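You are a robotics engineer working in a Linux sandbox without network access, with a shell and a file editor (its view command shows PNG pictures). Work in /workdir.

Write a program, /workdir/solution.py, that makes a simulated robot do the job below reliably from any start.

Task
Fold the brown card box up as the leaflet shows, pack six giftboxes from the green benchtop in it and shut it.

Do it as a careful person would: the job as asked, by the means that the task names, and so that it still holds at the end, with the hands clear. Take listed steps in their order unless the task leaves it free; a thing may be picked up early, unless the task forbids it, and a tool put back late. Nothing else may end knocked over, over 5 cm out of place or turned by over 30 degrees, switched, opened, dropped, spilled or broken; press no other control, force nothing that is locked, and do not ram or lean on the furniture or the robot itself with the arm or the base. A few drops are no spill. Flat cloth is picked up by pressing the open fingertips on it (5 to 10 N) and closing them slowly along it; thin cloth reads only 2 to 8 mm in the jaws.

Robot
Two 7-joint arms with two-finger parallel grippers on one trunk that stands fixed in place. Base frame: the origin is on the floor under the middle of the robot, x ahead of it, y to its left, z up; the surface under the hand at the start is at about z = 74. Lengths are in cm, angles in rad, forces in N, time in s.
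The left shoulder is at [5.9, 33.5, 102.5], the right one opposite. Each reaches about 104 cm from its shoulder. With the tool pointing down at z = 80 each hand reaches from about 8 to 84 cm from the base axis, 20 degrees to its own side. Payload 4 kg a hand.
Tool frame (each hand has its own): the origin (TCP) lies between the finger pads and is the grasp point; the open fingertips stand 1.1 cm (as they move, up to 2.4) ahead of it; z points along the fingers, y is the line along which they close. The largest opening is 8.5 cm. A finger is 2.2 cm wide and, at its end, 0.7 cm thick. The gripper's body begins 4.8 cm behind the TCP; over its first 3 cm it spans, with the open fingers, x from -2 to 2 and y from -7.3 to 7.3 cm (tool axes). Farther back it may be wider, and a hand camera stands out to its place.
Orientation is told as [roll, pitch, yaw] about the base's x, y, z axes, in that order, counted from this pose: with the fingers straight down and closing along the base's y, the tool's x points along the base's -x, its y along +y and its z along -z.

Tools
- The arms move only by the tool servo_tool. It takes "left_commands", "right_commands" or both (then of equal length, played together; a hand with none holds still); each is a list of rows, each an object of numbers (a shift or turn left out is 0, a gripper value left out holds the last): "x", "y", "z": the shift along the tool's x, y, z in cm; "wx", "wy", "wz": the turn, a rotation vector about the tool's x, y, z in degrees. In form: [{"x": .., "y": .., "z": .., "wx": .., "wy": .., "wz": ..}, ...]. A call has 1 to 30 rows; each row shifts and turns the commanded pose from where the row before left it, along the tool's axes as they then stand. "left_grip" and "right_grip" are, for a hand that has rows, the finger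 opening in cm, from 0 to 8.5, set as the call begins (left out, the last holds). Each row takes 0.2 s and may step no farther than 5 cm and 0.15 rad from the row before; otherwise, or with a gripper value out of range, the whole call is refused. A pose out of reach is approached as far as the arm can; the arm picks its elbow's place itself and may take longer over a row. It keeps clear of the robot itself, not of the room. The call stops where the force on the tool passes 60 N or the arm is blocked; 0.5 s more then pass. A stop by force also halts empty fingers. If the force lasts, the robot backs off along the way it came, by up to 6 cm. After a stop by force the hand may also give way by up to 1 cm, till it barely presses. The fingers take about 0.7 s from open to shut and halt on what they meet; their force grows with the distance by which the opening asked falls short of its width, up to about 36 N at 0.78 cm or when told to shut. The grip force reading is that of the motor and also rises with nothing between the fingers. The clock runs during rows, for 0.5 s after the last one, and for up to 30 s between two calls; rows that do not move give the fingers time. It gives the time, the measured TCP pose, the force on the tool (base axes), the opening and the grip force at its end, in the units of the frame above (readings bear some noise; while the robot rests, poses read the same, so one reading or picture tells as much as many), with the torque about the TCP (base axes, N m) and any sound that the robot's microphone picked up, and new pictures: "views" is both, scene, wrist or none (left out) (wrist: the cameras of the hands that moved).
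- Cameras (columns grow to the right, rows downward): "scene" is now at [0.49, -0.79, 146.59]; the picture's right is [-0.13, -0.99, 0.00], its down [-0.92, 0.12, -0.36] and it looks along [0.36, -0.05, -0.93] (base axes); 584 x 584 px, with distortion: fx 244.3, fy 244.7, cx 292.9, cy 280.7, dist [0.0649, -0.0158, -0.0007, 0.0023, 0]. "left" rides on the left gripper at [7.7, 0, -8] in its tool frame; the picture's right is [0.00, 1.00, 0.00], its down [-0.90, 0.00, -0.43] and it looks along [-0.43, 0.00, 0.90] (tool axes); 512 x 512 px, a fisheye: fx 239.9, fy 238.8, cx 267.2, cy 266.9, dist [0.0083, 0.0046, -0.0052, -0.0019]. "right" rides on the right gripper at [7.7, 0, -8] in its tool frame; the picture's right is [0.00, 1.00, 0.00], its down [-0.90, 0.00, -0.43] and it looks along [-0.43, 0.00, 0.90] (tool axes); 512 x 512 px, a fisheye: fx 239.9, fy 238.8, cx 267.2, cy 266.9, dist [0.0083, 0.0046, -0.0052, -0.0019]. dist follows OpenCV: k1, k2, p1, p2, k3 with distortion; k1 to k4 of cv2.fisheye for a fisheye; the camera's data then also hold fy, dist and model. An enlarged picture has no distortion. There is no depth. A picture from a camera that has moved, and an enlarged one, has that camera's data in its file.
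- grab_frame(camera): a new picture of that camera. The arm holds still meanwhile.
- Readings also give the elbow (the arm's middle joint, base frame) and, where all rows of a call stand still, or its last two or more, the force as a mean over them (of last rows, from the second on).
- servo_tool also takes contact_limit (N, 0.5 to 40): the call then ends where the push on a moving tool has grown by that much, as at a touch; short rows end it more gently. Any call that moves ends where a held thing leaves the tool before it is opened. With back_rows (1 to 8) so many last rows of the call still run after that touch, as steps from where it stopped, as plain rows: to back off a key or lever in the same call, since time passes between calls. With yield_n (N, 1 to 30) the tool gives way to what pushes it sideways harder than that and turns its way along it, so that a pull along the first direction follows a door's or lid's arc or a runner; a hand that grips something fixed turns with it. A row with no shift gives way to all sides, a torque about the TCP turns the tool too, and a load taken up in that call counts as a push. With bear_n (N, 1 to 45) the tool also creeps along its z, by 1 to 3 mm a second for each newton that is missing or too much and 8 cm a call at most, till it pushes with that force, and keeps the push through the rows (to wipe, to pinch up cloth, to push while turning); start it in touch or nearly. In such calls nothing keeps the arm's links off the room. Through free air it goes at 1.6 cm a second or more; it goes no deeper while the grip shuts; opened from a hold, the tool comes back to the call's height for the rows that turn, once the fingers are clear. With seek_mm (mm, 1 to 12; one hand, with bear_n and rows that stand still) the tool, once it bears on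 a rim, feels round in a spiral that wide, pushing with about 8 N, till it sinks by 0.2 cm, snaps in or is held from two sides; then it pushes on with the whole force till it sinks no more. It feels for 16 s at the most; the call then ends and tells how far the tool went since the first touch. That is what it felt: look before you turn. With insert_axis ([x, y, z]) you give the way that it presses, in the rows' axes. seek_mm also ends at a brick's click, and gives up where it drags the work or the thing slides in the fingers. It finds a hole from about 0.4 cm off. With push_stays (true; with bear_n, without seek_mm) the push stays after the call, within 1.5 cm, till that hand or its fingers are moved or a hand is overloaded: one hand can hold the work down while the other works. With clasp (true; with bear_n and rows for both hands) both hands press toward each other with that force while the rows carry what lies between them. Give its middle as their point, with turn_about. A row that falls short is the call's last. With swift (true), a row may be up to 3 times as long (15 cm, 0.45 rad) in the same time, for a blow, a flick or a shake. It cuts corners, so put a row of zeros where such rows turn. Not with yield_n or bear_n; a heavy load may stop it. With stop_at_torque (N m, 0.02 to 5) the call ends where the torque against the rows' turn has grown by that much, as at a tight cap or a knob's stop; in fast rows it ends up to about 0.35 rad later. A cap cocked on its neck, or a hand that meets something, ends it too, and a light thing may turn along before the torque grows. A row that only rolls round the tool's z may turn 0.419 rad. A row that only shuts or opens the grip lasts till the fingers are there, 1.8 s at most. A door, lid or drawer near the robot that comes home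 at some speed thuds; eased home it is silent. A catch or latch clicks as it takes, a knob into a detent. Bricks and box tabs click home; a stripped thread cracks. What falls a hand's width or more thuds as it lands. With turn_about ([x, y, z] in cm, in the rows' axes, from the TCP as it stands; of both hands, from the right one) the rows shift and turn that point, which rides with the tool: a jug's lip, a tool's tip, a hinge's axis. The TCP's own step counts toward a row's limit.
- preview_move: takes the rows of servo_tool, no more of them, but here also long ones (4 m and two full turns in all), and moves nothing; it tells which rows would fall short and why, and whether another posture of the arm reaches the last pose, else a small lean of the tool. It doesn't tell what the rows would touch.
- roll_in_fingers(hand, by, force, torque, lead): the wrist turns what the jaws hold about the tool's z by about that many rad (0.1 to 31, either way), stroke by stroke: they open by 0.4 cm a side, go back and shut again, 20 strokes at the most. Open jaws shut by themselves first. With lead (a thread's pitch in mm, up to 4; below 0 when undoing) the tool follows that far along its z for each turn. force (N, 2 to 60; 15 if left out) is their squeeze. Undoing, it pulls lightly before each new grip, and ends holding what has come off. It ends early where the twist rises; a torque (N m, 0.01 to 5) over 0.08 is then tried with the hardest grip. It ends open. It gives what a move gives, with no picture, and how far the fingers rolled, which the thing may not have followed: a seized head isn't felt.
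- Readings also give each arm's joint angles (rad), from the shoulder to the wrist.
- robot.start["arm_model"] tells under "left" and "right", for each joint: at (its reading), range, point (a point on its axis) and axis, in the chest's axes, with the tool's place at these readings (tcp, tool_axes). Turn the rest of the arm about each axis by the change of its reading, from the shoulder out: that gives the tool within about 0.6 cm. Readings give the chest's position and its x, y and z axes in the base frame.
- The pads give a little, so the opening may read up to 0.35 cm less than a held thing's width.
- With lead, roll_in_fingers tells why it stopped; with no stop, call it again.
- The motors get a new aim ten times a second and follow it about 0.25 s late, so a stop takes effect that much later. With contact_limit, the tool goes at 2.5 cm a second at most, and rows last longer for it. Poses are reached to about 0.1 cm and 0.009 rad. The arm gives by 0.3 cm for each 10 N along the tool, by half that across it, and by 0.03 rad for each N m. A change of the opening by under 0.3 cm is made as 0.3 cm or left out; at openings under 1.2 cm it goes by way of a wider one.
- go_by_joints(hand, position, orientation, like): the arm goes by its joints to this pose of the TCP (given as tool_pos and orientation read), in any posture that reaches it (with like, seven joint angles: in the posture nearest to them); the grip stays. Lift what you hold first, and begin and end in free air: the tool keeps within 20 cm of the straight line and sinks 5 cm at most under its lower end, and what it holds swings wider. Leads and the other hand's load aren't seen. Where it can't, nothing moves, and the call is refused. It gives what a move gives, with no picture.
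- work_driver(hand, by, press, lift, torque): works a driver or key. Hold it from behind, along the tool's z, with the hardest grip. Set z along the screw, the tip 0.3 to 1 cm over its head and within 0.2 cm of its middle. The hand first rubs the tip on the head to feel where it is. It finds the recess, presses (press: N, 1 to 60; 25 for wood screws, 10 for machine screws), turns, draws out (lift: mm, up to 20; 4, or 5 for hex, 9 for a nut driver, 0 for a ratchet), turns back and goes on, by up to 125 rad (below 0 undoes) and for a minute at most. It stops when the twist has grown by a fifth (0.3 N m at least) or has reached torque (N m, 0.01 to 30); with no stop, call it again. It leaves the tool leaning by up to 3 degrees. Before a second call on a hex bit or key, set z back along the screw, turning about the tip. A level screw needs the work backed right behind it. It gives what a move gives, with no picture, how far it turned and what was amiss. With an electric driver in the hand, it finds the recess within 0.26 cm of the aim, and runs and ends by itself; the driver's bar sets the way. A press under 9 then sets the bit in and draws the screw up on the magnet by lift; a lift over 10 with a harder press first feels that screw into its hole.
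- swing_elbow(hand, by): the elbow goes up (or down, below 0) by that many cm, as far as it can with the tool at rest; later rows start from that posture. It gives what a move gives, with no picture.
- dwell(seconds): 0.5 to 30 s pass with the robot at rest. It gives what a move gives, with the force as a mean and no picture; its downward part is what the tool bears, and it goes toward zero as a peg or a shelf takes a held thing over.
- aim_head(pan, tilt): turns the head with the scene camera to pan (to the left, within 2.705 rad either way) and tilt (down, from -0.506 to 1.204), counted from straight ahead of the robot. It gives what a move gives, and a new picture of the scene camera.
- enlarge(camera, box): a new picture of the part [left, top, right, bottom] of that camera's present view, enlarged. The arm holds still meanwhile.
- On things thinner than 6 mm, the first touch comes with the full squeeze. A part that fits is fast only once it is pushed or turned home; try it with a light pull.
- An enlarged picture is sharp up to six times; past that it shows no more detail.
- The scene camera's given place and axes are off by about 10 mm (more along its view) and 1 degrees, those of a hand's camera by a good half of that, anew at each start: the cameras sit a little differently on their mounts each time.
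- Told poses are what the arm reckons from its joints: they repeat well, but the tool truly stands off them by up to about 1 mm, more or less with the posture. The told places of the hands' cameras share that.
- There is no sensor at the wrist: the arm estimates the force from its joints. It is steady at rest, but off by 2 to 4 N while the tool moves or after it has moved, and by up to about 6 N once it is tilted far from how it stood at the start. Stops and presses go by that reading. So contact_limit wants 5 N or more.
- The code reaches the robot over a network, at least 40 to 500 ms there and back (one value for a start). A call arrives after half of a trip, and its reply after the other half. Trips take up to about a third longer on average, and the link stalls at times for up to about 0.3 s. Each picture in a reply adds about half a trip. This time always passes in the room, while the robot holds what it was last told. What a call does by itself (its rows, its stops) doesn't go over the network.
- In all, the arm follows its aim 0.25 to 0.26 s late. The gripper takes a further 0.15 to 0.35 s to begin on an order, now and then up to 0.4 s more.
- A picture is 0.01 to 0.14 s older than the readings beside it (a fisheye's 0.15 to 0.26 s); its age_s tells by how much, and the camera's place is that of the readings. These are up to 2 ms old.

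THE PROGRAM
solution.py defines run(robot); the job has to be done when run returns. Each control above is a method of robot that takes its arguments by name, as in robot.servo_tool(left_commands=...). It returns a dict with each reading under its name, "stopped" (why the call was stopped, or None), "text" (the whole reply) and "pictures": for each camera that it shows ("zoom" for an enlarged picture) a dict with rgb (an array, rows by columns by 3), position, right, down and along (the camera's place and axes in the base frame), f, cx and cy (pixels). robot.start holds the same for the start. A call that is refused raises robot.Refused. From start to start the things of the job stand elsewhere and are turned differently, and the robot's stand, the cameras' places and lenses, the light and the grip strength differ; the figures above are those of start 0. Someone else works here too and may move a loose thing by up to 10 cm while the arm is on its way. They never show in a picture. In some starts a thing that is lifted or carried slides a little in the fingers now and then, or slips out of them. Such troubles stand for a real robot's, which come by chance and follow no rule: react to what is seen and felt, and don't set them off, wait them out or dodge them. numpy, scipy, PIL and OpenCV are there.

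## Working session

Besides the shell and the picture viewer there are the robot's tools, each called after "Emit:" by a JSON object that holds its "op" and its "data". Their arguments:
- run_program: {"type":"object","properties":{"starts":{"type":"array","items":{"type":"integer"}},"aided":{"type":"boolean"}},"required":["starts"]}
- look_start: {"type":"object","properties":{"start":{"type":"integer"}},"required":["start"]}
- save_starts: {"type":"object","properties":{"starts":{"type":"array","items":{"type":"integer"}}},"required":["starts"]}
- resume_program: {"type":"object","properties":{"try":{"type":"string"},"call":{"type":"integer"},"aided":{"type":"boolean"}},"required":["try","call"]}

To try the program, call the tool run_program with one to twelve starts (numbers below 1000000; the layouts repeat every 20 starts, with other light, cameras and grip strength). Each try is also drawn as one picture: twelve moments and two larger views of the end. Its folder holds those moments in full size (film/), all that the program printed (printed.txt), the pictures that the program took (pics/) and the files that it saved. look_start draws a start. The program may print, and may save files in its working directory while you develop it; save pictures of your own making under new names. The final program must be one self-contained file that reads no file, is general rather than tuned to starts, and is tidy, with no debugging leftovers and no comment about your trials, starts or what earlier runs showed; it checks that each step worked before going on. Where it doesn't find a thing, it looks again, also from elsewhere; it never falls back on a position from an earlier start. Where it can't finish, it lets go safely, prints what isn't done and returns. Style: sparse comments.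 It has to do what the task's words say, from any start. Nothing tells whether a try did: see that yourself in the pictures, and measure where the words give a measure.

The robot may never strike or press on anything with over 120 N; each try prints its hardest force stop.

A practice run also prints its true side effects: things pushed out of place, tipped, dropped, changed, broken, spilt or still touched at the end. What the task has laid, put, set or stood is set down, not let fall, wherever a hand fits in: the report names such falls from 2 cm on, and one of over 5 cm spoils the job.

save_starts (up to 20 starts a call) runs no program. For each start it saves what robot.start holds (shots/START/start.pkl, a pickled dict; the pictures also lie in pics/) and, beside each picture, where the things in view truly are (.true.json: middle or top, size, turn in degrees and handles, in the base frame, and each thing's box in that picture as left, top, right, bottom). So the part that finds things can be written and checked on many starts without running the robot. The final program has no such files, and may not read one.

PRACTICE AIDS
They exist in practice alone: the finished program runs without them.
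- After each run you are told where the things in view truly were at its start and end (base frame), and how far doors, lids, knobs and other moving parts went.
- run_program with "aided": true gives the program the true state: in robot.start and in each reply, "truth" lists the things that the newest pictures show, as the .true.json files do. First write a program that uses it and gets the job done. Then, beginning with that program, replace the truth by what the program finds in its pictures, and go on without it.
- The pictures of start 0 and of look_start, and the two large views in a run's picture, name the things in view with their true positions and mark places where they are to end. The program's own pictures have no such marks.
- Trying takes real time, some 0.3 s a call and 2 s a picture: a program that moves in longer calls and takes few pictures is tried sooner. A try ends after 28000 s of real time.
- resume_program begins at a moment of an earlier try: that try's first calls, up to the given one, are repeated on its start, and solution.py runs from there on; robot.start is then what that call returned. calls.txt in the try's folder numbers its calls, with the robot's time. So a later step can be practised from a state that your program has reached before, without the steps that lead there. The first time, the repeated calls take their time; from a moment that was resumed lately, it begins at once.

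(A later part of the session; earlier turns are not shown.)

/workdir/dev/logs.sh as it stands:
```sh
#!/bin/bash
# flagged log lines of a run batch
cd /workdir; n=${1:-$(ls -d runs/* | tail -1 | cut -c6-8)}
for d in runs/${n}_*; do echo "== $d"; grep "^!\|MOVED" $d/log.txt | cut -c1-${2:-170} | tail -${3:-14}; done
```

Emit:
{"op": "run_program", "data": {"starts": [19,6,1,2,5,7,13,14,16,17], "aided": true}}

```text
start 19: the program ran to its end; ended at 264 s after 138 calls; force stops 0; side effects: none; picture: runs/054_start19/film.png
truly, at the start (base frame, cm): brown card box middle [35.1, -9.0, 74.1], turned -103.0 degrees; giftbox middle [24.9, 11.6, 74.8], turned -61.0 degrees; brown card box inside top [35.2, -9.1, 74.3], turned -103.0 degrees; giftbox middle [40.9, -28.8, 74.8], turned -102.0 degrees; giftbox middle [33.0, 11.1, 74.8], turned -58.0 degrees; giftbox middle [34.2, -36.1, 74.8], turned -103.0 degrees; giftbox middle [43.6, 10.9, 74.8], turned -55.0 degrees; giftbox middle [26.5, -27.2, 74.8], turned -48.0 degrees; yellow earring card middle [48.5, -53.4, 77.5], turned -90.0 degrees; yellow earring card middle [42.7, -53.4, 77.5], turned -90.0 degrees; red earring card middle [48.5, -60.0, 77.5], turned -90.0 degrees; green earring card middle [36.9, -53.4, 77.5], turned -90.0 degrees; green earring card middle [42.7, -60.0, 77.5], turned -90.0 degrees; card holder middle [43.0, -60.0, 74.8], turned -90.0 degrees; brown card box left lid wing middle [55.0, -2.1, 74.1], turned to 0.0 degrees (shut 90.0, open 0.0); red earring card middle [36.9, -60.0, 77.5], turned -90.0 degrees
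truly, at the end (base frame, cm): brown card box middle [34.7, -8.9, 74.2], turned -102.0 degrees; giftbox middle [24.9, 11.6, 74.8], turned -61.0 degrees; brown card box inside top [34.9, -9.0, 74.3], turned -102.0 degrees; giftbox middle [40.9, -28.8, 74.8], turned -102.0 degrees; giftbox middle [33.0, 11.1, 74.8], turned -58.0 degrees; giftbox middle [34.2, -36.1, 74.8], turned -103.0 degrees; giftbox middle [43.6, 10.9, 74.8], turned -55.0 degrees; giftbox middle [26.5, -27.2, 74.8], turned -48.0 degrees; brown card box right back ear middle [41.2, -21.4, 76.1], turned to -13.1 degrees (shut 90.0, open 0.0); brown card box left back ear middle [43.2, -2.5, 76.3], turned to 88.5 degrees (shut 90.0, open 0.0); brown card box left side middle [36.9, 1.2, 76.1], turned to 84.2 degrees (shut 90.0, open 0.0); brown card box right side middle [32.5, -19.0, 76.1], turned to 86.7 degrees (shut 90.0, open 0.0); brown card box right lid wing middle [49.9, -23.7, 74.2], turned to 0.0 degrees (shut 90.0, open 0.0); brown card box left lid wing middle [54.6, -1.9, 74.2], turned to 0.0 degrees (shut 90.0, open 0.0); brown card box left front ear middle [28.2, 4.0, 76.0], turned to -20.8 degrees (shut 90.0, open 0.0); brown card box right front ear middle [23.4, -17.5, 76.1], turned to -13.1 degrees (shut 90.0, open 0.0)
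truly, parts that move: brown card box left lid wing turns from 90 (shut) to 0 (open) degrees: 0 at the start, 0 to 0 on the way, 0 at the end; brown card box left back ear turns from 90 (shut) to 0 (open) degrees: 0 at the start, -42.8 to 151.4 on the way, 88.5 at the end; brown card box right back ear turns from 90 (shut) to 0 (open) degrees: 0 at the start, -27.9 to 0.1 on the way, -13.1 at the end; brown card box left side turns from 90 (shut) to 0 (open) degrees: 0 at the start, 0 to 149.9 on the way, 84.2 at the end; brown card box right side turns from 90 (shut) to 0 (open) degrees: 0 at the start, 0 to 146.4 on the way, 86.7 at the end; brown card box right lid wing turns from 90 (shut) to 0 (open) degrees: 0 at the start, 0 to 0 on the way, 0 at the end; brown card box back wall turns from 90 (shut) to 0 (open) degrees: -0 at the start, -0 to -0 on the way, 0 at the end; brown card box lid turns from 90 (shut) to 0 (open) degrees: 0 at the start, 0 to 0 on the way, 0 at the end

start 6: the program ran to its end; ended at 852 s after 385 calls; force stops 0; side effects: none; picture: runs/054_start6/film.png
truly, at the start (base frame, cm): brown card box middle [38.1, 7.0, 74.1], turned -111.0 degrees; giftbox middle [42.0, 26.6, 74.8], turned -67.0 degrees; brown card box inside top [38.2, 7.0, 74.3], turned -111.0 degrees; giftbox middle [47.1, -22.5, 74.8], turned -85.0 degrees; giftbox middle [31.1, -16.6, 74.8], turned -72.0 degrees; giftbox middle [51.6, 28.6, 74.8], turned -105.0 degrees; giftbox middle [29.3, 28.8, 74.8], turned -76.0 degrees; giftbox middle [42.0, -13.8, 74.8], turned -113.0 degrees; brown card box right lid wing middle [51.0, -9.7, 74.1], turned to 0.0 degrees (shut 90.0, open 0.0); brown card box left side middle [42.3, 18.4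, 74.1], turned to 0.0 degrees (shut 90.0, open 0.0); brown card box left back ear middle [50.8, 15.2, 74.1], turned to 0.0 degrees (shut 90.0, open 0.0); brown card box right back ear middle [42.3, -7.5, 74.1], turned to 0.0 degrees (shut 90.0, open 0.0); brown card box left front ear middle [33.7, 21.6, 74.1], turned to 0.0 degrees (shut 90.0, open 0.0); brown card box lid middle [54.7, 0.8, 74.1], turned to 0.0 degrees (shut 90.0, open 0.0); brown card box lid flap middle [62.3, -2.1, 74.1], turned to 0.0 degrees (shut 90.0, open 0.0); brown card box left lid wing middle [58.8, 11.1, 74.1], turned to 0.0 degrees (shut 90.0, open 0.0)
truly, at the end (base frame, cm): brown card box inside top [37.4, 7.6, 74.3], turned -110.0 degrees; brown card box left lid wing middle [41.0, 16.5, 76.4], turned to 93.2 degrees (shut 90.0, open 0.0); brown card box left side middle [40.8, 17.1, 76.1], turned to 90.1 degrees (shut 90.0, open 0.0); brown card box right lid wing middle [34.4, -1.6, 76.4], turned to 93.4 degrees (shut 90.0, open 0.0); brown card box right side middle [33.7, -1.9, 76.1], turned to 89.7 degrees (shut 90.0, open 0.0); brown card box lid middle [37.9, 7.4, 77.8], turned to 95.1 degrees (shut 90.0, open 0.0); brown card box back wall middle [44.1, 5.1, 76.1], turned to 86.9 degrees (shut 90.0, open 0.0); brown card box wall top middle [30.8, 10.0, 78.0], turned to 91.3 degrees (shut 90.0, open 0.0); brown card box lid flap middle [31.6, 9.7, 76.0], turned to 84.2 degrees (shut 90.0, open 0.0); brown card box inner wall middle [31.2, 9.9, 76.1], turned to 87.6 degrees (shut 90.0, open 0.0); brown card box front wall middle [30.5, 10.1, 76.1], turned to 89.2 degrees (shut 90.0, open 0.0); green earring card middle [41.8, -38.4, 77.5], turned -90.0 degrees; yellow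 earring card middle [47.6, -38.4, 77.5], turned -90.0 degrees; yellow earring card middle [53.4, -38.4, 77.5], turned -90.0 degrees; red earring card middle [41.9, -45.0, 77.5], turned -90.0 degrees; leaflet middle [82.6, 4.5, 87.3], turned -89.0 degrees
truly, parts that move: brown card box right lid wing turns from 90 (shut) to 0 (open) degrees: 0 at the start, 0 to 158.4 on the way, 93.4 at the end; brown card box left side turns from 90 (shut) to 0 (open) degrees: 0 at the start, 0 to 149.9 on the way, 90.1 at the end; brown card box left back ear turns from 90 (shut) to 0 (open) degrees: 0 at the start, -42.7 to 153.6 on the way, 89.3 at the end; brown card box right back ear turns from 90 (shut) to 0 (open) degrees: 0 at the start, -33.6 to 151.9 on the way, 89.3 at the end; brown card box left front ear turns from 90 (shut) to 0 (open) degrees: 0 at the start, -42.8 to 155.9 on the way, 89.5 at the end; brown card box lid turns from 90 (shut) to 0 (open) degrees: 0 at the start, -0.2 to 95.1 on the way, 95.1 at the end; brown card box lid flap turns from 90 (shut) to 0 (open) degrees: 0 at the start, 0 to 96.2 on the way, 84.2 at the end; brown card box left lid wing turns from 90 (shut) to 0 (open) degrees: 0 at the start, 0 to 158.1 on the way, 93.2 at the end

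start 1: the program ran to its end; ended at 818 s after 372 calls; force stops 0; side effects: none; picture: runs/054_start1/film.png
truly, at the start (base frame, cm): brown card box middle [38.3, -2.6, 74.1], turned -74.0 degrees; giftbox middle [48.8, 20.1, 74.8], turned -81.0 degrees; brown card box inside top [38.5, -2.6, 74.3], turned -74.0 degrees; giftbox middle [42.3, -32.3, 74.8], turned -53.0 degrees; giftbox middle [49.8, -19.8, 74.8], turned -105.0 degrees; giftbox middle [24.5, -25.0, 74.8], turned -63.0 degrees; giftbox middle [30.3, 20.3, 74.8], turned -69.0 degrees; giftbox middle [37.0, 19.7, 74.8], turned -82.0 degrees; brown card box left lid wing middle [52.5, 13.1, 74.1], turned to 0.0 degrees (shut 90.0, open 0.0); brown card box left back ear middle [43.7, 11.5, 74.1], turned to 0.0 degrees (shut 90.0, open 0.0); brown card box lid middle [55.4, 2.3, 74.1], turned to 0.0 degrees (shut 90.0, open 0.0); brown card box lid flap middle [63.2, 4.6, 74.1], turned to 0.0 degrees (shut 90.0, open 0.0); brown card box back wall middle [47.1, -0.1, 74.1], turned to -0.0 degrees (shut 90.0, open 0.0); brown card box left side middle [35.0, 9.0, 74.1], turned to 0.0 degrees (shut 90.0, open 0.0); brown card box right back ear middle [50.4, -11.7, 74.1], turned to 0.0 degrees (shut 90.0, open 0.0); brown card box right side middle [41.7, -14.3, 74.1], turned to 0.0 degrees (shut 90.0, open 0.0)
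truly, at the end (base frame, cm): brown card box inside top [37.8, -3.1, 74.3], turned -75.0 degrees; brown card box right lid wing middle [40.7, -12.2, 76.4], turned to 93.7 degrees (shut 90.0, open 0.0); brown card box right side middle [40.4, -12.9, 76.1], turned to 89.9 degrees (shut 90.0, open 0.0); brown card box left lid wing middle [35.6, 6.3, 76.4], turned to 93.1 degrees (shut 90.0, open 0.0); brown card box left side middle [34.9, 6.7, 76.1], turned to 89.9 degrees (shut 90.0, open 0.0); brown card box lid middle [38.3, -2.9, 77.8], turned to 95.0 degrees (shut 90.0, open 0.0); brown card box back wall middle [44.7, -1.2, 76.1], turned to 86.9 degrees (shut 90.0, open 0.0); brown card box wall top middle [31.1, -4.9, 78.0], turned to 94.4 degrees (shut 90.0, open 0.0); brown card box lid flap middle [31.9, -4.7, 76.1], turned to 84.3 degrees (shut 90.0, open 0.0); brown card box inner wall middle [31.4, -4.8, 76.1], turned to 84.6 degrees (shut 90.0, open 0.0); brown card box front wall middle [30.7, -5.0, 76.1], turned to 89.3 degrees (shut 90.0, open 0.0); yellow earring card middle [48.5, -48.4, 77.5], turned -90.0 degrees; yellow earring card middle [42.7, -48.4, 77.5], turned -90.0 degrees; green earring card middle [36.9, -48.4, 77.5], turned -90.0 degrees; leaflet middle [78.2, 0.2, 87.3], turned -89.0 degrees; red earring card middle [48.5, -55.0, 77.5], turned -90.0 degrees
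truly, parts that move: brown card box left lid wing turns from 90 (shut) to 0 (open) degrees: 0 at the start, 0 to 158 on the way, 93.1 at the end; brown card box left back ear turns from 90 (shut) to 0 (open) degrees: 0 at the start, -54.2 to 151 on the way, 89.3 at the end; brown card box lid turns from 90 (shut) to 0 (open) degrees: 0 at the start, -0.2 to 95 on the way, 95 at the end; brown card box lid flap turns from 90 (shut) to 0 (open) degrees: 0 at the start, 0 to 94.4 on the way, 84.3 at the end; brown card box back wall turns from 90 (shut) to 0 (open) degrees: -0 at the start, -0.6 to 90.6 on the way, 86.9 at the end; brown card box left side turns from 90 (shut) to 0 (open) degrees: 0 at the start, 0 to 153 on the way, 89.9 at the end; brown card box right back ear turns from 90 (shut) to 0 (open) degrees: 0 at the start, -41.1 to 152.7 on the way, 89.3 at the end; brown card box right side turns from 90 (shut) to 0 (open) degrees: 0 at the start, 0 to 149.5 on the way, 89.9 at the end

start 2: the program ran to its end; ended at 733 s after 374 calls; force stops 0; side effects: none; picture: runs/054_start2/film.png
truly, at the start (base frame, cm): brown card box middle [44.3, 9.2, 74.1], turned -93.0 degrees; giftbox middle [64.8, 29.7, 74.8], turned -51.0 degrees; brown card box inside top [44.5, 9.2, 74.3], turned -93.0 degrees; giftbox middle [37.0, 33.9, 74.8], turned -98.0 degrees; giftbox middle [48.8, -11.7, 74.8], turned -72.0 degrees; giftbox middle [41.5, -12.2, 74.8], turned -105.0 degrees; giftbox middle [46.6, 36.4, 74.8], turned -100.0 degrees; giftbox middle [57.4, -9.1, 74.8], turned -89.0 degrees; brown card box right back ear middle [52.8, -3.3, 74.1], turned to 0.0 degrees (shut 90.0, open 0.0); brown card box left side middle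 [45.0, 21.3, 74.1], turned to 0.0 degrees (shut 90.0, open 0.0); brown card box left back ear middle [54.0, 20.8, 74.1], turned to 0.0 degrees (shut 90.0, open 0.0); brown card box right lid wing middle [61.7, -2.8, 74.1], turned to 0.0 degrees (shut 90.0, open 0.0); brown card box right side middle [43.7, -2.9, 74.1], turned to 0.0 degrees (shut 90.0, open 0.0); brown card box left front ear middle [35.7, 21.8, 74.1], turned to 0.0 degrees (shut 90.0, open 0.0); brown card box left lid wing middle [62.9, 19.5, 74.1], turned to 0.0 degrees (shut 90.0, open 0.0); yellow earring card middle [52.6, -33.4, 77.5], turned -90.0 degrees
truly, at the end (base frame, cm): brown card box inside top [43.5, 9.1, 74.3], turned -92.0 degrees; brown card box left lid wing middle [44.2, 18.7, 76.4], turned to 94.7 degrees (shut 90.0, open 0.0); brown card box left side middle [43.7, 19.3, 76.1], turned to 90.1 degrees (shut 90.0, open 0.0); brown card box right lid wing middle [43.4, -0.5, 76.4], turned to 94.0 degrees (shut 90.0, open 0.0); brown card box right side middle [42.9, -1.0, 76.1], turned to 89.5 degrees (shut 90.0, open 0.0); brown card box lid middle [44.0, 9.1, 77.8], turned to 94.9 degrees (shut 90.0, open 0.0); brown card box back wall middle [50.6, 8.8, 76.1], turned to 86.9 degrees (shut 90.0, open 0.0); brown card box wall top middle [36.4, 9.4, 78.0], turned to 93.8 degrees (shut 90.0, open 0.0); brown card box lid flap middle [37.3, 9.4, 76.1], turned to 84.5 degrees (shut 90.0, open 0.0); brown card box inner wall middle [36.8, 9.4, 76.1], turned to 85.2 degrees (shut 90.0, open 0.0); brown card box front wall middle [36.1, 9.4, 76.1], turned to 89.2 degrees (shut 90.0, open 0.0); green earring card middle [46.8, -33.4, 77.5], turned -90.0 degrees; yellow earring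 card middle [52.6, -33.4, 77.5], turned -90.0 degrees; yellow earring card middle [58.4, -33.4, 77.5], turned -90.0 degrees; red earring card middle [46.9, -40.0, 77.5], turned -90.0 degrees; green earring card middle [52.7, -40.0, 77.5], turned -90.0 degrees
truly, parts that move: brown card box right back ear turns from 90 (shut) to 0 (open) degrees: 0 at the start, -40.3 to 154.4 on the way, 89.2 at the end; brown card box left side turns from 90 (shut) to 0 (open) degrees: 0 at the start, 0 to 151.1 on the way, 90.1 at the end; brown card box left back ear turns from 90 (shut) to 0 (open) degrees: 0 at the start, -47.5 to 151.6 on the way, 89.3 at the end; brown card box right lid wing turns from 90 (shut) to 0 (open) degrees: 0 at the start, 0 to 159.2 on the way, 94 at the end; brown card box right side turns from 90 (shut) to 0 (open) degrees: 0 at the start, 0 to 149.3 on the way, 89.5 at the end; brown card box left front ear turns from 90 (shut) to 0 (open) degrees: 0 at the start, -47.5 to 153.7 on the way, 89.5 at the end; brown card box left lid wing turns from 90 (shut) to 0 (open) degrees: 0 at the start, 0 to 160.4 on the way, 94.7 at the end; brown card box back wall turns from 90 (shut) to 0 (open) degrees: -0 at the start, -0.5 to 90.6 on the way, 86.9 at the end

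start 5: the program ran to its end; ended at 893 s after 398 calls; force stops 0; side effects: none; picture: runs/054_start5/film.png
truly, at the start (base frame, cm): brown card box middle [39.4, -1.3, 74.1], turned -69.0 degrees; giftbox middle [40.9, -22.8, 74.8], turned -126.0 degrees; brown card box inside top [39.5, -1.3, 74.3], turned -69.0 degrees; giftbox middle [53.5, 22.2, 74.8], turned -60.0 degrees; giftbox middle [44.5, 24.6, 74.8], turned -85.0 degrees; giftbox middle [32.2, -24.7, 74.8], turned -78.0 degrees; giftbox middle [56.3, -20.2, 74.8], turned -101.0 degrees; giftbox middle [33.0, 26.0, 74.8], turned -73.0 degrees; brown card box right side middle [43.8, -12.6, 74.1], turned to 0.0 degrees (shut 90.0, open 0.0); brown card box left lid wing middle [52.1, 15.6, 74.1], turned to 0.0 degrees (shut 90.0, open 0.0); brown card box left back ear middle [43.4, 13.2, 74.1], turned to 0.0 degrees (shut 90.0, open 0.0); brown card box right front ear middle [35.2, -16.0, 74.1], turned to 0.0 degrees (shut 90.0, open 0.0); brown card box right back ear middle [52.2, -9.3, 74.1], turned to 0.0 degrees (shut 90.0, open 0.0); brown card box front wall middle [30.9, -4.6, 74.1], turned to -0.0 degrees (shut 90.0, open 0.0); brown card box back wall middle [47.9, 2.0, 74.1], turned to -0.0 degrees (shut 90.0, open 0.0); brown card box wall top middle [28.7, -5.5, 74.1], turned to -0.0 degrees (shut 90.0, open 0.0)
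truly, at the end (base frame, cm): brown card box inside top [38.8, -1.6, 74.3], turned -69.0 degrees; brown card box right lid wing middle [42.6, -10.5, 76.3], turned to 92.3 degrees (shut 90.0, open 0.0); brown card box right side middle [42.3, -11.2, 76.1], turned to 89.8 degrees (shut 90.0, open 0.0); brown card box left lid wing middle [35.7, 7.5, 76.3], turned to 92.6 degrees (shut 90.0, open 0.0); brown card box left side middle [35.0, 7.8, 76.1], turned to 89.8 degrees (shut 90.0, open 0.0); brown card box lid middle [39.3, -1.4, 77.8], turned to 95.4 degrees (shut 90.0, open 0.0); brown card box back wall middle [45.4, 0.9, 76.1], turned to 86.9 degrees (shut 90.0, open 0.0); brown card box wall top middle [32.3, -4.2, 78.1], turned to 90.6 degrees (shut 90.0, open 0.0); brown card box lid flap middle [33.0, -3.9, 76.0], turned to 83.9 degrees (shut 90.0, open 0.0); brown card box inner wall middle [32.6, -4.0, 76.1], turned to 88.4 degrees (shut 90.0, open 0.0); brown card box front wall middle [32.0, -4.3, 76.1], turned to 89.2 degrees (shut 90.0, open 0.0); yellow earring card middle [47.7, -43.4, 77.5], turned -90.0 degrees; yellow earring card middle [53.5, -43.4, 77.5], turned -90.0 degrees; green earring card middle [41.9, -43.4, 77.5], turned -90.0 degrees; green earring card middle [47.7, -50.0, 77.5], turned -90.0 degrees; leaflet middle [82.9, 0.0, 87.3], turned -90.0 degrees
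truly, parts that move: brown card box right side turns from 90 (shut) to 0 (open) degrees: 0 at the start, 0 to 149.8 on the way, 89.8 at the end; brown card box left lid wing turns from 90 (shut) to 0 (open) degrees: 0 at the start, 0 to 157.1 on the way, 92.6 at the end; brown card box left back ear turns from 90 (shut) to 0 (open) degrees: 0 at the start, -27.9 to 149.1 on the way, 89.3 at the end; brown card box right front ear turns from 90 (shut) to 0 (open) degrees: 0 at the start, -42.3 to 155 on the way, 89.5 at the end; brown card box right back ear turns from 90 (shut) to 0 (open) degrees: 0 at the start, -42.2 to 153.3 on the way, 89.3 at the end; brown card box front wall turns from 90 (shut) to 0 (open) degrees: -0 at the start, -0 to 90.7 on the way, 89.2 at the end; brown card box back wall turns from 90 (shut) to 0 (open) degrees: -0 at the start, -0.5 to 90.6 on the way, 86.9 at the end; brown card box wall top turns from 90 (shut) to 0 (open) degrees: -0 at the start, -0 to 98.2 on the way, 90.6 at the end

start 7: the program ran to its end; ended at 289 s after 158 calls; force stops 0; side effects: none; picture: runs/054_start7/film.png
truly, at the start (base frame, cm): brown card box middle [43.0, 8.8, 74.1], turned -80.0 degrees; giftbox middle [39.7, 29.8, 74.8], turned -84.0 degrees; brown card box inside top [43.2, 8.8, 74.3], turned -80.0 degrees; giftbox middle [34.9, -15.5, 74.8], turned -103.0 degrees; giftbox middle [60.5, -8.2, 74.8], turned -106.0 degrees; giftbox middle [44.5, -21.3, 74.8], turned -107.0 degrees; giftbox middle [48.9, 32.5, 74.8], turned -73.0 degrees; giftbox middle [28.8, 28.6, 74.8], turned -114.0 degrees; brown card box left back ear middle [49.9, 22.2, 74.1], turned to 0.0 degrees (shut 90.0, open 0.0); brown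 card box left lid wing middle [58.8, 22.8, 74.1], turned to 0.0 degrees (shut 90.0, open 0.0); brown card box right back ear middle [53.9, -1.6, 74.1], turned to 0.0 degrees (shut 90.0, open 0.0); brown card box right side middle [45.0, -3.2, 74.1], turned to 0.0 degrees (shut 90.0, open 0.0); brown card box left side middle [41.0, 20.7, 74.1], turned to 0.0 degrees (shut 90.0, open 0.0); yellow earring card middle [53.4, -38.4, 77.5], turned -90.0 degrees; yellow earring card middle [47.6, -38.4, 77.5], turned -90.0 degrees; brown card box right lid wing middle [62.6, 0.8, 74.1], turned to 0.0 degrees (shut 90.0, open 0.0)
truly, at the end (base frame, cm): brown card box middle [42.5, 8.6, 74.2], turned -81.0 degrees; giftbox middle [39.7, 29.8, 74.8], turned -84.0 degrees; brown card box inside top [42.7, 8.6, 74.3], turned -81.0 degrees; giftbox middle [34.9, -15.5, 74.8], turned -103.0 degrees; giftbox middle [60.5, -8.2, 74.8], turned -106.0 degrees; giftbox middle [44.5, -21.3, 74.8], turned -107.0 degrees; giftbox middle [48.9, 32.5, 74.8], turned -73.0 degrees; giftbox middle [28.8, 28.6, 74.8], turned -114.0 degrees; brown card box left back ear middle [47.9, 17.8, 76.4], turned to 89.2 degrees (shut 90.0, open 0.0); brown card box right back ear middle [50.6, 1.8, 76.2], turned to 87.7 degrees (shut 90.0, open 0.0); brown card box right side middle [44.1, -1.5, 76.1], turned to 87.7 degrees (shut 90.0, open 0.0); brown card box left side middle [40.8, 18.9, 76.1], turned to 81.3 degrees (shut 90.0, open 0.0); brown card box right lid wing middle [62.0, 0.4, 74.2], turned to 0.0 degrees (shut 90.0, open 0.0); brown card box left lid wing middle [58.4, 22.4, 74.2], turned to 0.0 degrees (shut 90.0, open 0.0); brown card box left front ear middle [34.4, 15.4, 76.4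], turned to 89.3 degrees (shut 90.0, open 0.0); brown card box right front ear middle [35.0, -2.9, 76.1], turned to 2.1 degrees (shut 90.0, open 0.0)
truly, parts that move: brown card box left back ear turns from 90 (shut) to 0 (open) degrees: 0 at the start, -36.3 to 153 on the way, 89.2 at the end; brown card box left lid wing turns from 90 (shut) to 0 (open) degrees: 0 at the start, 0 to 0 on the way, 0 at the end; brown card box right back ear turns from 90 (shut) to 0 (open) degrees: 0 at the start, -36.1 to 150.7 on the way, 87.7 at the end; brown card box right side turns from 90 (shut) to 0 (open) degrees: 0 at the start, 0 to 148.3 on the way, 87.7 at the end; brown card box left side turns from 90 (shut) to 0 (open) degrees: 0 at the start, 0 to 148.3 on the way, 81.3 at the end; brown card box right lid wing turns from 90 (shut) to 0 (open) degrees: 0 at the start, 0 to 0 on the way, 0 at the end; brown card box back wall turns from 90 (shut) to 0 (open) degrees: -0 at the start, -0 to -0 on the way, 0 at the end; brown card box lid turns from 90 (shut) to 0 (open) degrees: 0 at the start, 0 to 0 on the way, 0 at the end

start 13: the program ran to its end; ended at 755 s after 420 calls; force stops 0; side effects: none; picture: runs/054_start13/film.png
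truly, at the start (base frame, cm): brown card box middle [37.5, 0.0, 74.1], turned -84.0 degrees; giftbox middle [57.5, -19.9, 74.8], turned -57.0 degrees; brown card box inside top [37.6, 0.0, 74.3], turned -84.0 degrees; giftbox middle [38.2, -20.3, 74.8], turned -106.0 degrees; giftbox middle [38.2, 26.0, 74.8], turned -91.0 degrees; giftbox middle [28.1, -23.2, 74.8], turned -69.0 degrees; giftbox middle [47.7, 24.6, 74.8], turned -79.0 degrees; giftbox middle [30.2, 24.2, 74.8], turned -126.0 degrees; brown card box left lid wing middle [54.1, 13.1, 74.1], turned to 0.0 degrees (shut 90.0, open 0.0); brown card box left back ear middle [45.1, 13.0, 74.1], turned to 0.0 degrees (shut 90.0, open 0.0); brown card box left side middle [36.1, 12.0, 74.1], turned to 0.0 degrees (shut 90.0, open 0.0); brown card box lid middle [55.1, 2.0, 74.1], turned to 0.0 degrees (shut 90.0, open 0.0); brown card box back wall middle [46.5, 1.0, 74.1], turned to -0.0 degrees (shut 90.0, open 0.0); brown card box lid flap middle [63.2, 2.9, 74.1], turned to 0.0 degrees (shut 90.0, open 0.0); brown card box right back ear middle [47.8, -11.0, 74.1], turned to 0.0 degrees (shut 90.0, open 0.0); brown card box right side middle [38.8, -12.1, 74.1], turned to 0.0 degrees (shut 90.0, open 0.0)
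truly, at the end (base frame, cm): brown card box middle [36.7, 0.2, 74.1], turned -84.0 degrees; giftbox middle [38.9, 5.9, 75.1], turned 97.0 degrees; brown card box inside top [36.9, 0.2, 74.3], turned -84.0 degrees; giftbox middle [40.4, -5.2, 75.1], turned -84.0 degrees; giftbox middle [38.9, 6.3, 76.7], turned -84.0 degrees; giftbox middle [33.4, 5.8, 75.1], turned -83.0 degrees; giftbox middle [34.8, -5.9, 75.1], turned -83.0 degrees; giftbox middle [34.1, 0.0, 75.1], turned -83.0 degrees; brown card box right lid wing middle [52.5, -7.7, 81.9], turned to 95.3 degrees (shut 90.0, open 0.0); brown card box left lid wing middle [50.4, 11.3, 81.9], turned to 94.6 degrees (shut 90.0, open 0.0); brown card box right side middle [37.8, -9.9, 76.1], turned to 90.3 degrees (shut 90.0, open 0.0); brown card box left side middle [35.6, 10.3, 76.1], turned to 89.7 degrees (shut 90.0, open 0.0); brown card box right back ear middle [44.5, -6.9, 76.1], turned to 87.5 degrees (shut 90.0, open 0.0); brown card box left back ear middle [42.7, 8.8, 76.1], turned to 88.9 degrees (shut 90.0, open 0.0); yellow earring card middle [42.7, -43.4, 77.5], turned -90.0 degrees; brown card box lid middle [52.1, 1.9, 80.6], turned to 0.1 degrees (shut 90.0, open 0.0)
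truly, parts that move: brown card box left lid wing turns from 90 (shut) to 0 (open) degrees: 0 at the start, 0 to 159 on the way, 94.6 at the end; brown card box left back ear turns from 90 (shut) to 0 (open) degrees: 0 at the start, -49.4 to 153.8 on the way, 88.9 at the end; brown card box left side turns from 90 (shut) to 0 (open) degrees: 0 at the start, 0 to 151.6 on the way, 89.7 at the end; brown card box lid turns from 90 (shut) to 0 (open) degrees: 0 at the start, -0.2 to 1.4 on the way, 0.1 at the end; brown card box back wall turns from 90 (shut) to 0 (open) degrees: -0 at the start, -0.6 to 43.6 on the way, 37.8 at the end; brown card box lid flap turns from 90 (shut) to 0 (open) degrees: 0 at the start, 0 to 60.4 on the way, 49.1 at the end; brown card box right back ear turns from 90 (shut) to 0 (open) degrees: 0 at the start, -44.9 to 151.8 on the way, 87.5 at the end; brown card box right side turns from 90 (shut) to 0 (open) degrees: 0 at the start, 0 to 150.4 on the way, 90.3 at the end

start 14: the program ran to its end; ended at 322 s after 158 calls; force stops 0; side effects: none; picture: runs/054_start14/film.png
truly, at the start (base frame, cm): brown card box middle [53.5, 8.0, 74.1], turned -99.0 degrees; giftbox middle [42.2, -9.6, 74.8], turned -98.0 degrees; brown card box inside top [53.7, 8.0, 74.3], turned -99.0 degrees; giftbox middle [46.6, 27.7, 74.8], turned -105.0 degrees; giftbox middle [64.0, -12.3, 74.8], turned -109.0 degrees; giftbox middle [60.9, 26.4, 74.8], turned -105.0 degrees; giftbox middle [54.0, -13.1, 74.8], turned -101.0 degrees; giftbox middle [41.9, 35.6, 74.8], turned -126.0 degrees; green earring card middle [51.8, -33.4, 77.5], turned -90.0 degrees; yellow earring card middle [57.6, -33.4, 77.5], turned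 -90.0 degrees; brown card box right side middle [51.6, -3.9, 74.1], turned to 0.0 degrees (shut 90.0, open 0.0); brown card box right back ear middle [60.6, -5.3, 74.1], turned to 0.0 degrees (shut 90.0, open 0.0); yellow earring card middle [63.4, -33.4, 77.5], turned -90.0 degrees; brown card box right front ear middle [42.5, -2.5, 74.1], turned to 0.0 degrees (shut 90.0, open 0.0); red earring card middle [51.9, -40.0, 77.5], turned -90.0 degrees; green earring card middle [57.7, -40.0, 77.5], turned -90.0 degrees
truly, at the end (base frame, cm): brown card box middle [53.7, 8.9, 74.2], turned -101.0 degrees; giftbox middle [42.2, -9.6, 74.8], turned -98.0 degrees; brown card box inside top [53.9, 8.8, 74.3], turned -101.0 degrees; giftbox middle [46.6, 27.7, 74.8], turned -105.0 degrees; giftbox middle [64.0, -12.3, 74.8], turned -109.0 degrees; giftbox middle [60.9, 26.4, 74.8], turned -105.0 degrees; giftbox middle [54.0, -13.1, 74.8], turned -101.0 degrees; giftbox middle [41.9, 35.6, 74.8], turned -126.0 degrees; brown card box left back ear middle [62.0, 15.7, 76.4], turned to 89.6 degrees (shut 90.0, open 0.0); brown card box right back ear middle [58.9, -0.3, 76.1], turned to 88.3 degrees (shut 90.0, open 0.0); brown card box left side middle [55.7, 19.1, 76.1], turned to 80.8 degrees (shut 90.0, open 0.0); brown card box right side middle [51.7, -1.1, 76.1], turned to 88.7 degrees (shut 90.0, open 0.0); brown card box right lid wing middle [69.2, -5.5, 74.2], turned to 0.0 degrees (shut 90.0, open 0.0); brown card box left front ear middle [48.6, 18.1, 76.5], turned to 90.0 degrees (shut 90.0, open 0.0); brown card box left lid wing middle [73.5, 16.3, 74.2], turned to 0.0 degrees (shut 90.0, open 0.0); brown card box right front ear middle [42.7, 0.9, 76.1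], turned to 5.0 degrees (shut 90.0, open 0.0)
truly, parts that move: brown card box right side turns from 90 (shut) to 0 (open) degrees: 0 at the start, 0 to 149.8 on the way, 88.7 at the end; brown card box right back ear turns from 90 (shut) to 0 (open) degrees: 0 at the start, -42.3 to 150.9 on the way, 88.3 at the end; brown card box right front ear turns from 90 (shut) to 0 (open) degrees: 0 at the start, -42.3 to 25.5 on the way, 5 at the end; brown card box left back ear turns from 90 (shut) to 0 (open) degrees: 0 at the start, -27.9 to 153.3 on the way, 89.6 at the end; brown card box right lid wing turns from 90 (shut) to 0 (open) degrees: 0 at the start, 0 to 0 on the way, 0 at the end; brown card box left lid wing turns from 90 (shut) to 0 (open) degrees: 0 at the start, 0 to 0 on the way, 0 at the end; brown card box left side turns from 90 (shut) to 0 (open) degrees: 0 at the start, 0 to 146.2 on the way, 80.8 at the end; brown card box back wall turns from 90 (shut) to 0 (open) degrees: -0 at the start, -0 to -0 on the way, 0 at the end

start 16: the program ran to its end; ended at 699 s after 378 calls; force stops 0; side effects: none; picture: runs/054_start16/film.png
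truly, at the start (base frame, cm): brown card box middle [38.1, 6.0, 74.1], turned -101.0 degrees; giftbox middle [28.3, -11.8, 74.8], turned -94.0 degrees; brown card box inside top [38.3, 5.9, 74.3], turned -101.0 degrees; giftbox middle [46.2, -16.3, 74.8], turned -72.0 degrees; giftbox middle [26.5, 32.0, 74.8], turned -82.0 degrees; giftbox middle [34.8, 29.2, 74.8], turned -80.0 degrees; giftbox middle [37.0, -14.2, 74.8], turned -82.0 degrees; giftbox middle [40.4, 35.7, 74.8], turned -106.0 degrees; brown card box right back ear middle [44.8, -7.6, 74.1], turned to 0.0 degrees (shut 90.0, open 0.0); brown card box right lid wing middle [53.7, -8.3, 74.1], turned to 0.0 degrees (shut 90.0, open 0.0); brown card box left side middle [40.3, 17.9, 74.1], turned to 0.0 degrees (shut 90.0, open 0.0); brown card box left back ear middle [49.2, 16.2, 74.1], turned to 0.0 degrees (shut 90.0, open 0.0); brown card box right side middle [35.9, -5.9, 74.1], turned to 0.0 degrees (shut 90.0, open 0.0); brown card box back wall middle [47.1, 4.3, 74.1], turned to -0.0 degrees (shut 90.0, open 0.0); brown card box left front ear middle [31.2, 19.5, 74.1], turned to 0.0 degrees (shut 90.0, open 0.0); brown card box lid middle [55.5, 2.7, 74.1], turned to 0.0 degrees (shut 90.0, open 0.0)
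truly, at the end (base frame, cm): brown card box middle [37.1, 6.0, 74.1], turned -99.0 degrees; brown card box inside top [37.2, 6.0, 74.3], turned -99.0 degrees; brown card box left lid wing middle [39.1, 15.4, 76.3], turned to 93.0 degrees (shut 90.0, open 0.0); brown card box left side middle [38.7, 16.0, 76.1], turned to 89.6 degrees (shut 90.0, open 0.0); brown card box right lid wing middle [36.0, -3.6, 76.3], turned to 93.4 degrees (shut 90.0, open 0.0); brown card box right side middle [35.5, -4.0, 76.1], turned to 90.0 degrees (shut 90.0, open 0.0); brown card box lid middle [37.8, 5.9, 77.8], turned to 95.2 degrees (shut 90.0, open 0.0); brown card box back wall middle [44.2, 4.8, 76.1], turned to 86.9 degrees (shut 90.0, open 0.0); brown card box wall top middle [30.3, 7.1, 78.0], turned to 94.1 degrees (shut 90.0, open 0.0); brown card box lid flap middle [31.1, 6.9, 76.0], turned to 84.1 degrees (shut 90.0, open 0.0); brown card box inner wall middle [30.7, 7.0, 76.1], turned to 84.8 degrees (shut 90.0, open 0.0); brown card box front wall middle [30.0, 7.1, 76.1], turned to 89.2 degrees (shut 90.0, open 0.0); green earring card middle [36.8, -33.4, 77.5], turned -90.0 degrees; yellow earring card middle [42.6, -33.4, 77.5], turned -90.0 degrees; yellow earring card middle [48.4, -33.4, 77.5], turned -90.0 degrees; red earring card middle [36.8, -40.0, 77.5], turned -90.0 degrees
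truly, parts that move: brown card box right back ear turns from 90 (shut) to 0 (open) degrees: 0 at the start, -44.3 to 153.6 on the way, 89.3 at the end; brown card box right lid wing turns from 90 (shut) to 0 (open) degrees: 0 at the start, 0 to 158.8 on the way, 93.4 at the end; brown card box left side turns from 90 (shut) to 0 (open) degrees: 0 at the start, 0 to 148.6 on the way, 89.6 at the end; brown card box left back ear turns from 90 (shut) to 0 (open) degrees: 0 at the start, -37.5 to 149.8 on the way, 89.3 at the end; brown card box right side turns from 90 (shut) to 0 (open) degrees: 0 at the start, 0 to 150.3 on the way, 90 at the end; brown card box back wall turns from 90 (shut) to 0 (open) degrees: -0 at the start, -0.6 to 90.6 on the way, 86.9 at the end; brown card box left front ear turns from 90 (shut) to 0 (open) degrees: 0 at the start, -37.5 to 153.3 on the way, 89.5 at the end; brown card box lid turns from 90 (shut) to 0 (open) degrees: 0 at the start, -0.3 to 95.2 on the way, 95.2 at the end

start 17: the program ran to its end; ended at 747 s after 371 calls; force stops 0; side effects: none; picture: runs/054_start17/film.png
truly, at the start (base frame, cm): brown card box middle [38.5, 0.0, 74.1], turned -100.0 degrees; giftbox middle [25.5, -17.4, 74.8], turned -93.0 degrees; brown card box inside top [38.7, 0.0, 74.3], turned -100.0 degrees; giftbox middle [33.0, 20.2, 74.8], turned -71.0 degrees; giftbox middle [36.3, -23.7, 74.8], turned -76.0 degrees; giftbox middle [53.0, -20.1, 74.8], turned -112.0 degrees; giftbox middle [58.6, 15.6, 74.8], turned -103.0 degrees; giftbox middle [24.3, 18.4, 74.8], turned -115.0 degrees; brown card box left back ear middle [49.5, 10.4, 74.1], turned to 0.0 degrees (shut 90.0, open 0.0); brown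 card box left side middle [40.6, 12.0, 74.1], turned to 0.0 degrees (shut 90.0, open 0.0); brown card box left lid wing middle [58.1, 7.9, 74.1], turned to 0.0 degrees (shut 90.0, open 0.0); brown card box right back ear middle [45.3, -13.4, 74.1], turned to 0.0 degrees (shut 90.0, open 0.0); brown card box right lid wing middle [54.3, -14.0, 74.1], turned to 0.0 degrees (shut 90.0, open 0.0); yellow earring card middle [48.5, -43.4, 77.5], turned -90.0 degrees; brown card box left front ear middle [31.5, 13.5, 74.1], turned to 0.0 degrees (shut 90.0, open 0.0); yellow earring card middle [42.7, -43.4, 77.5], turned -90.0 degrees
truly, at the end (base frame, cm): brown card box inside top [37.8, 0.8, 74.3], turned -99.0 degrees; brown card box left lid wing middle [39.7, 10.2, 76.4], turned to 92.5 degrees (shut 90.0, open 0.0); brown card box left side middle [39.3, 10.8, 76.1], turned to 89.9 degrees (shut 90.0, open 0.0); brown card box right lid wing middle [36.6, -8.7, 76.4], turned to 95.2 degrees (shut 90.0, open 0.0); brown card box right side middle [36.0, -9.2, 76.1], turned to 89.8 degrees (shut 90.0, open 0.0); brown card box lid middle [38.3, 0.7, 77.9], turned to 94.6 degrees (shut 90.0, open 0.0); brown card box back wall middle [44.8, -0.4, 76.1], turned to 86.9 degrees (shut 90.0, open 0.0); brown card box wall top middle [30.8, 1.9, 78.0], turned to 93.3 degrees (shut 90.0, open 0.0); brown card box lid flap middle [31.7, 1.8, 76.2], turned to 84.7 degrees (shut 90.0, open 0.0); brown card box inner wall middle [31.2, 1.9, 76.1], turned to 85.6 degrees (shut 90.0, open 0.0); brown card box front wall middle [30.5, 2.0, 76.1], turned to 89.2 degrees (shut 90.0, open 0.0); green earring card middle [36.9, -43.4, 77.5], turned -90.0 degrees; yellow earring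 card middle [42.7, -43.4, 77.5], turned -90.0 degrees; yellow earring card middle [48.5, -43.4, 77.5], turned -90.0 degrees; red earring card middle [36.9, -50.0, 77.5], turned -90.0 degrees; green earring card middle [42.7, -50.0, 77.5], turned -90.0 degrees
truly, parts that move: brown card box left back ear turns from 90 (shut) to 0 (open) degrees: 0 at the start, -42.9 to 154.2 on the way, 89.3 at the end; brown card box left side turns from 90 (shut) to 0 (open) degrees: 0 at the start, 0 to 150 on the way, 89.9 at the end; brown card box left lid wing turns from 90 (shut) to 0 (open) degrees: 0 at the start, 0 to 157 on the way, 92.5 at the end; brown card box right back ear turns from 90 (shut) to 0 (open) degrees: 0 at the start, -46.7 to 152.6 on the way, 89.3 at the end; brown card box right lid wing turns from 90 (shut) to 0 (open) degrees: 0 at the start, 0 to 161.7 on the way, 95.2 at the end; brown card box left front ear turns from 90 (shut) to 0 (open) degrees: 0 at the start, -42.9 to 153.6 on the way, 89.5 at the end; brown card box right side turns from 90 (shut) to 0 (open) degrees: 0 at the start, 0 to 150.9 on the way, 89.8 at the end; brown card box back wall turns from 90 (shut) to 0 (open) degrees: -0 at the start, -0.6 to 90.6 on the way, 86.9 at the end
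```

```bash
cd /workdir; dev/logs.sh 054 170 12
```

```text
== runs/054_start1
!  [43] untwist 1 q6 -0.133 > 1.318
!  [65] untwist 1 q6 -0.031 > 1.316
!  [107] untwist 1 q6 -0.035 > 1.314
!  [210] untwist 1 q6 -0.089 > 1.312
![239] look sh0.99 err(-0.0 -0.1)-0.2 back wall=38 lid flap=40(48) | S:90/90 EB:87/88 B:?/0/48 W:94/95 
!DONE 372 calls 1146s S:90/90 EF:90/90 EB:89/89 F:89/94/85 B:87/95/84 W:93/94
== runs/054_start13
 [9] survey sh0.96 MOVED(-1.1 0.1)-0 err(-0.7 0.2)+0.5   
 [151] look sh0.99 MOVED(-0.6 -0.2)-0 err(-0.1 0.1)+0.4 front wall=90 | S:90/90 EF:90/90 EB:90/87 
!  [164] untwist -1 q6 -1.314 > 1.316
!  [242] carry:1024 stopped in row 4 (left hand): the held thing left the tool; the commanded pose is now the measured one
!RETREAT ['pack:1059', 'pack_one:1014', 'carry:1024'] stopped in row 4 (left hand): the held thing left the tool; 
!  [255] carry:1024 stopped in row 11 (left hand): the held thing left the tool; the commanded pose is now the measured one
!RETREAT ['pack:1059', 'pack_one:1014', 'carry:1024'] stopped in row 11 (left hand): the held thing left the tool;
![324] gifts seen 5 known 5 true 6 1.5@(3 4 -1)
!  [328] carry:1023 stopped in row 4 (left hand): the held thing left the tool; the commanded pose is now the measured one
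!RETREAT ['pack:1059', 'pack_one:1014', 'carry:1023'] stopped in row 4 (left hand): the held thing left the tool; 
![345] gifts seen 5 known 5 true 6 1.7@(3 4 -1)
!CRASH ['ensure:1154', 'pack:1065'] GiveUp('only 5 giftboxes are in the box')
== runs/054_start14
!  [118] fold_ear:754 right hand out of reach, approached as far as the arm can: row 13 (row 13: the arm would meet the other arm; short by 0.3 cm and 0.0 rad)
!RETREAT ['fold_ears:762', 'fold_ear:754'] a hand fell short
!  [119] retreat:645 right hand out of reach, approached as far as the arm can: row 5 (row 5: the arm would meet the other arm; short by 1.4 cm and 0.0 rad)
!  fold_ear (0.0) room 18.7 rank 0 right hand would fall short: row 1, 2, 3 (row 1: the arm would meet the other arm; short by 4.1 cm and 0.105 rad; no clear posture
!  [135] fold_ear:754 right hand out of reach, approached as far as the arm can: row 12 (row 12: the arm would meet the other arm; short by 0.3 cm and 0.0 rad)
!RETREAT ['fold_ears:762', 'fold_ear:754'] a hand fell short
!  [136] retreat:645 right hand out of reach, approached as far as the arm can: row 5 (row 5: the arm would meet the other arm; short by 1.4 cm and 0.0 rad)
!  fold_ear (0.0) room 18.7 rank 0 right hand would fall short: row 1, 2, 3 (row 1: the arm would meet the other arm; short by 4.2 cm and 0.105 rad; no clear posture
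!  [152] fold_ear:754 right hand out of reach, approached as far as the arm can: row 13 (row 13: the arm would meet the other arm; short by 0.5 cm and 0.0 rad)
!RETREAT ['fold_ears:762', 'fold_ear:754'] a hand fell short
!  [153] retreat:645 right hand out of reach, approached as far as the arm can: row 5 (row 5: the arm would meet the other arm; short by 1.4 cm and 0.0 rad)
!CRASH ['ensure:1165'] GiveUp(Blocked('a hand fell short'))
== runs/054_start16
!  [63] untwist -1 q6 -0.094 > 1.309
!  [205] untwist -1 q6 -0.271 > 1.312
![289] gifts seen 6 known 6 true 6 1.0@(3 5 1)
!RETREAT ['pack:1059', 'pack_one:1011'] missed the giftbox
!DONE 378 calls 1028s S:90/90 EF:90/90 EB:89/89 F:89/94/85 B:87/95/84 W:93/93
== runs/054_start17
!  [83] untwist -1 q6 -0.066 > 1.354
!  [167] untwist 1 q6 -1.354 > 1.312
!  [209] untwist -1 q6 -0.045 > 1.365
!DONE 371 calls 1058s S:90/90 EF:90/90 EB:89/89 F:89/93/86 B:87/95/85 W:92/95
== runs/054_start19
!  [98] fold_ear:754 left hand out of reach, approached as far as the arm can: row 4 (row 4: the arm would meet the other arm; short by 0.4 cm and 0.0 rad)
!RETREAT ['fold_ears:762', 'fold_ear:754'] a hand fell short
!  fold_ear (0.0) room 12.0 rank 0 left hand would fall short: row 1, 2, 3 (row 1: the arm would meet the other arm; short by 6.3 cm and 0.157 rad; no clear posture 
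!  [115] fold_ear:754 left hand out of reach, approached as far as the arm can: row 5 (row 5: the arm would meet the other arm; short by 0.5 cm and 0.0 rad)
!RETREAT ['fold_ears:762', 'fold_ear:754'] a hand fell short
!  [116] retreat:645 left hand out of reach, approached as far as the arm can: row 5 (row 5: the arm would meet the other arm; short by 1.4 cm and 0.0 rad)
![120] look sh0.98 err(0.2 -0.1)-0.5 left front ear=-28(-21) left back ear=90(88) | S:84/87 EF:-21/-13 EB:88/-13 
!  fold_ear (0.0) room 12.0 rank 0 left hand would fall short: row 1, 2, 3 (row 1: the arm would meet the other arm; short by 6.1 cm and 0.157 rad; no clear posture 
!  [132] fold_ear:754 left hand out of reach, approached as far as the arm can: row 5 (row 5: the arm would meet the other arm; short by 0.7 cm and 0.0 rad)
!RETREAT ['fold_ears:762', 'fold_ear:754'] a hand fell short
!  [133] retreat:645 left hand out of reach, approached as far as the arm can: row 5 (row 5: the arm would meet the other arm; short by 1.4 cm and 0.0 rad)
!CRASH ['ensure:1165'] GiveUp(Blocked('a hand fell short'))
== runs/054_start2
![204] look sh0.99 err(-0.3 0.0)-0.5 right lid wing=101(95) | T:43 S:90/90 EF:90/90 EB:88/89 W:96/95 
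 [230] look sh0.99 MOVED(-0.7 0.0)-0 err(-0.1 0.0)-0.4 back wall=37 lid flap=49(49) | S:90/90 EB:88/89 B:?/0/49 W:95/95 
!RETREAT ['pack:1059', 'pack_one:1011'] missed the giftbox
!DONE 374 calls 1038s S:90/90 EF:90/90 EB:89/89 F:89/94/85 B:87/95/84 W:95/94
== runs/054_start5
!  [63] untwist 1 q6 -0.051 > 1.312
!  [105] untwist 1 q6 -0.065 > 1.312
!  [188] untwist 1 q6 -0.051 > 1.311
!  [210] untwist 1 q6 -0.086 > 1.307
!  [265] carry:1024 stopped in row 8 (right hand): the held thing left the tool; the commanded pose is now the measured one
!RETREAT ['pack:1059', 'pack_one:1014', 'carry:1024'] stopped in row 8 (right hand): the held thing left the tool;
!  [329] carry:1024 stopped in row 5 (right hand): the held thing left the tool; the commanded pose is now the measured one
!RETREAT ['pack:1059', 'pack_one:1014', 'carry:1024'] stopped in row 5 (right hand): the held thing left the tool;
!DONE 398 calls 1210s S:90/90 EF:90/90 EB:89/89 F:89/91/88 B:87/95/84 W:93/92
== runs/054_start6
!  [43] untwist -1 q6 -0.017 > 1.314
!  [65] untwist -1 q6 -0.065 > 1.316
!  [87] untwist -1 q6 -0.031 > 1.309
![110] look sh0.99 err(-0.0 0.0)-0.2 right front ear=98(90) right back ear=86(89) | S:83/81 EF:91/90 EB:89/89 
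!  [112] take_sides:776 left hand out of reach, approached as far as the arm can: row 7 (row 7: joint 6 at its end (1 is at the shoulder); short by 0.4 cm and 0.035 rad)
!  [170] untwist 1 q6 -1.255 > 1.325
!  [212] untwist -1 q6 -0.48 > 1.309
!RETREAT ['pack:1059', 'pack_one:1011'] missed the giftbox
!DONE 385 calls 1171s S:90/90 EF:90/90 EB:89/89 F:89/91/88 B:87/95/84 W:93/93
== runs/054_start7
!  [118] fold_ear:754 right hand out of reach, approached as far as the arm can: row 12 (row 12: the arm would meet the other arm; short by 0.4 cm and 0.0 rad)
!RETREAT ['fold_ears:762', 'fold_ear:754'] a hand fell short
!  [119] retreat:645 right hand out of reach, approached as far as the arm can: row 5 (row 5: the arm would meet the other arm; short by 1.4 cm and 0.0 rad)
!  fold_ear (0.0) room 16.7 rank 0 right hand would fall short: row 1, 2, 3 (row 1: the arm would meet the other arm; short by 3.4 cm and 0.087 rad; no clear posture
!  [135] fold_ear:754 right hand out of reach, approached as far as the arm can: row 11 (row 11: the arm would meet the other arm; short by 0.4 cm and 0.0 rad)
!RETREAT ['fold_ears:762', 'fold_ear:754'] a hand fell short
!  [136] retreat:645 right hand out of reach, approached as far as the arm can: row 5 (row 5: the arm would meet the other arm; short by 1.4 cm and 0.0 rad)
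!  fold_ear (0.0) room 16.8 rank 0 right hand would fall short: row 1, 2, 3 (row 1: the arm would meet the other arm; short by 3.4 cm and 0.087 rad; no clear posture
!  [152] fold_ear:754 right hand out of reach, approached as far as the arm can: row 11 (row 11: the arm would meet the other arm; short by 0.4 cm and 0.0 rad)
!RETREAT ['fold_ears:762', 'fold_ear:754'] a hand fell short
!  [153] retreat:645 right hand out of reach, approached as far as the arm can: row 5 (row 5: the arm would meet the other arm; short by 1.4 cm and 0.0 rad)
!CRASH ['ensure:1165'] GiveUp(Blocked('a hand fell short'))
```

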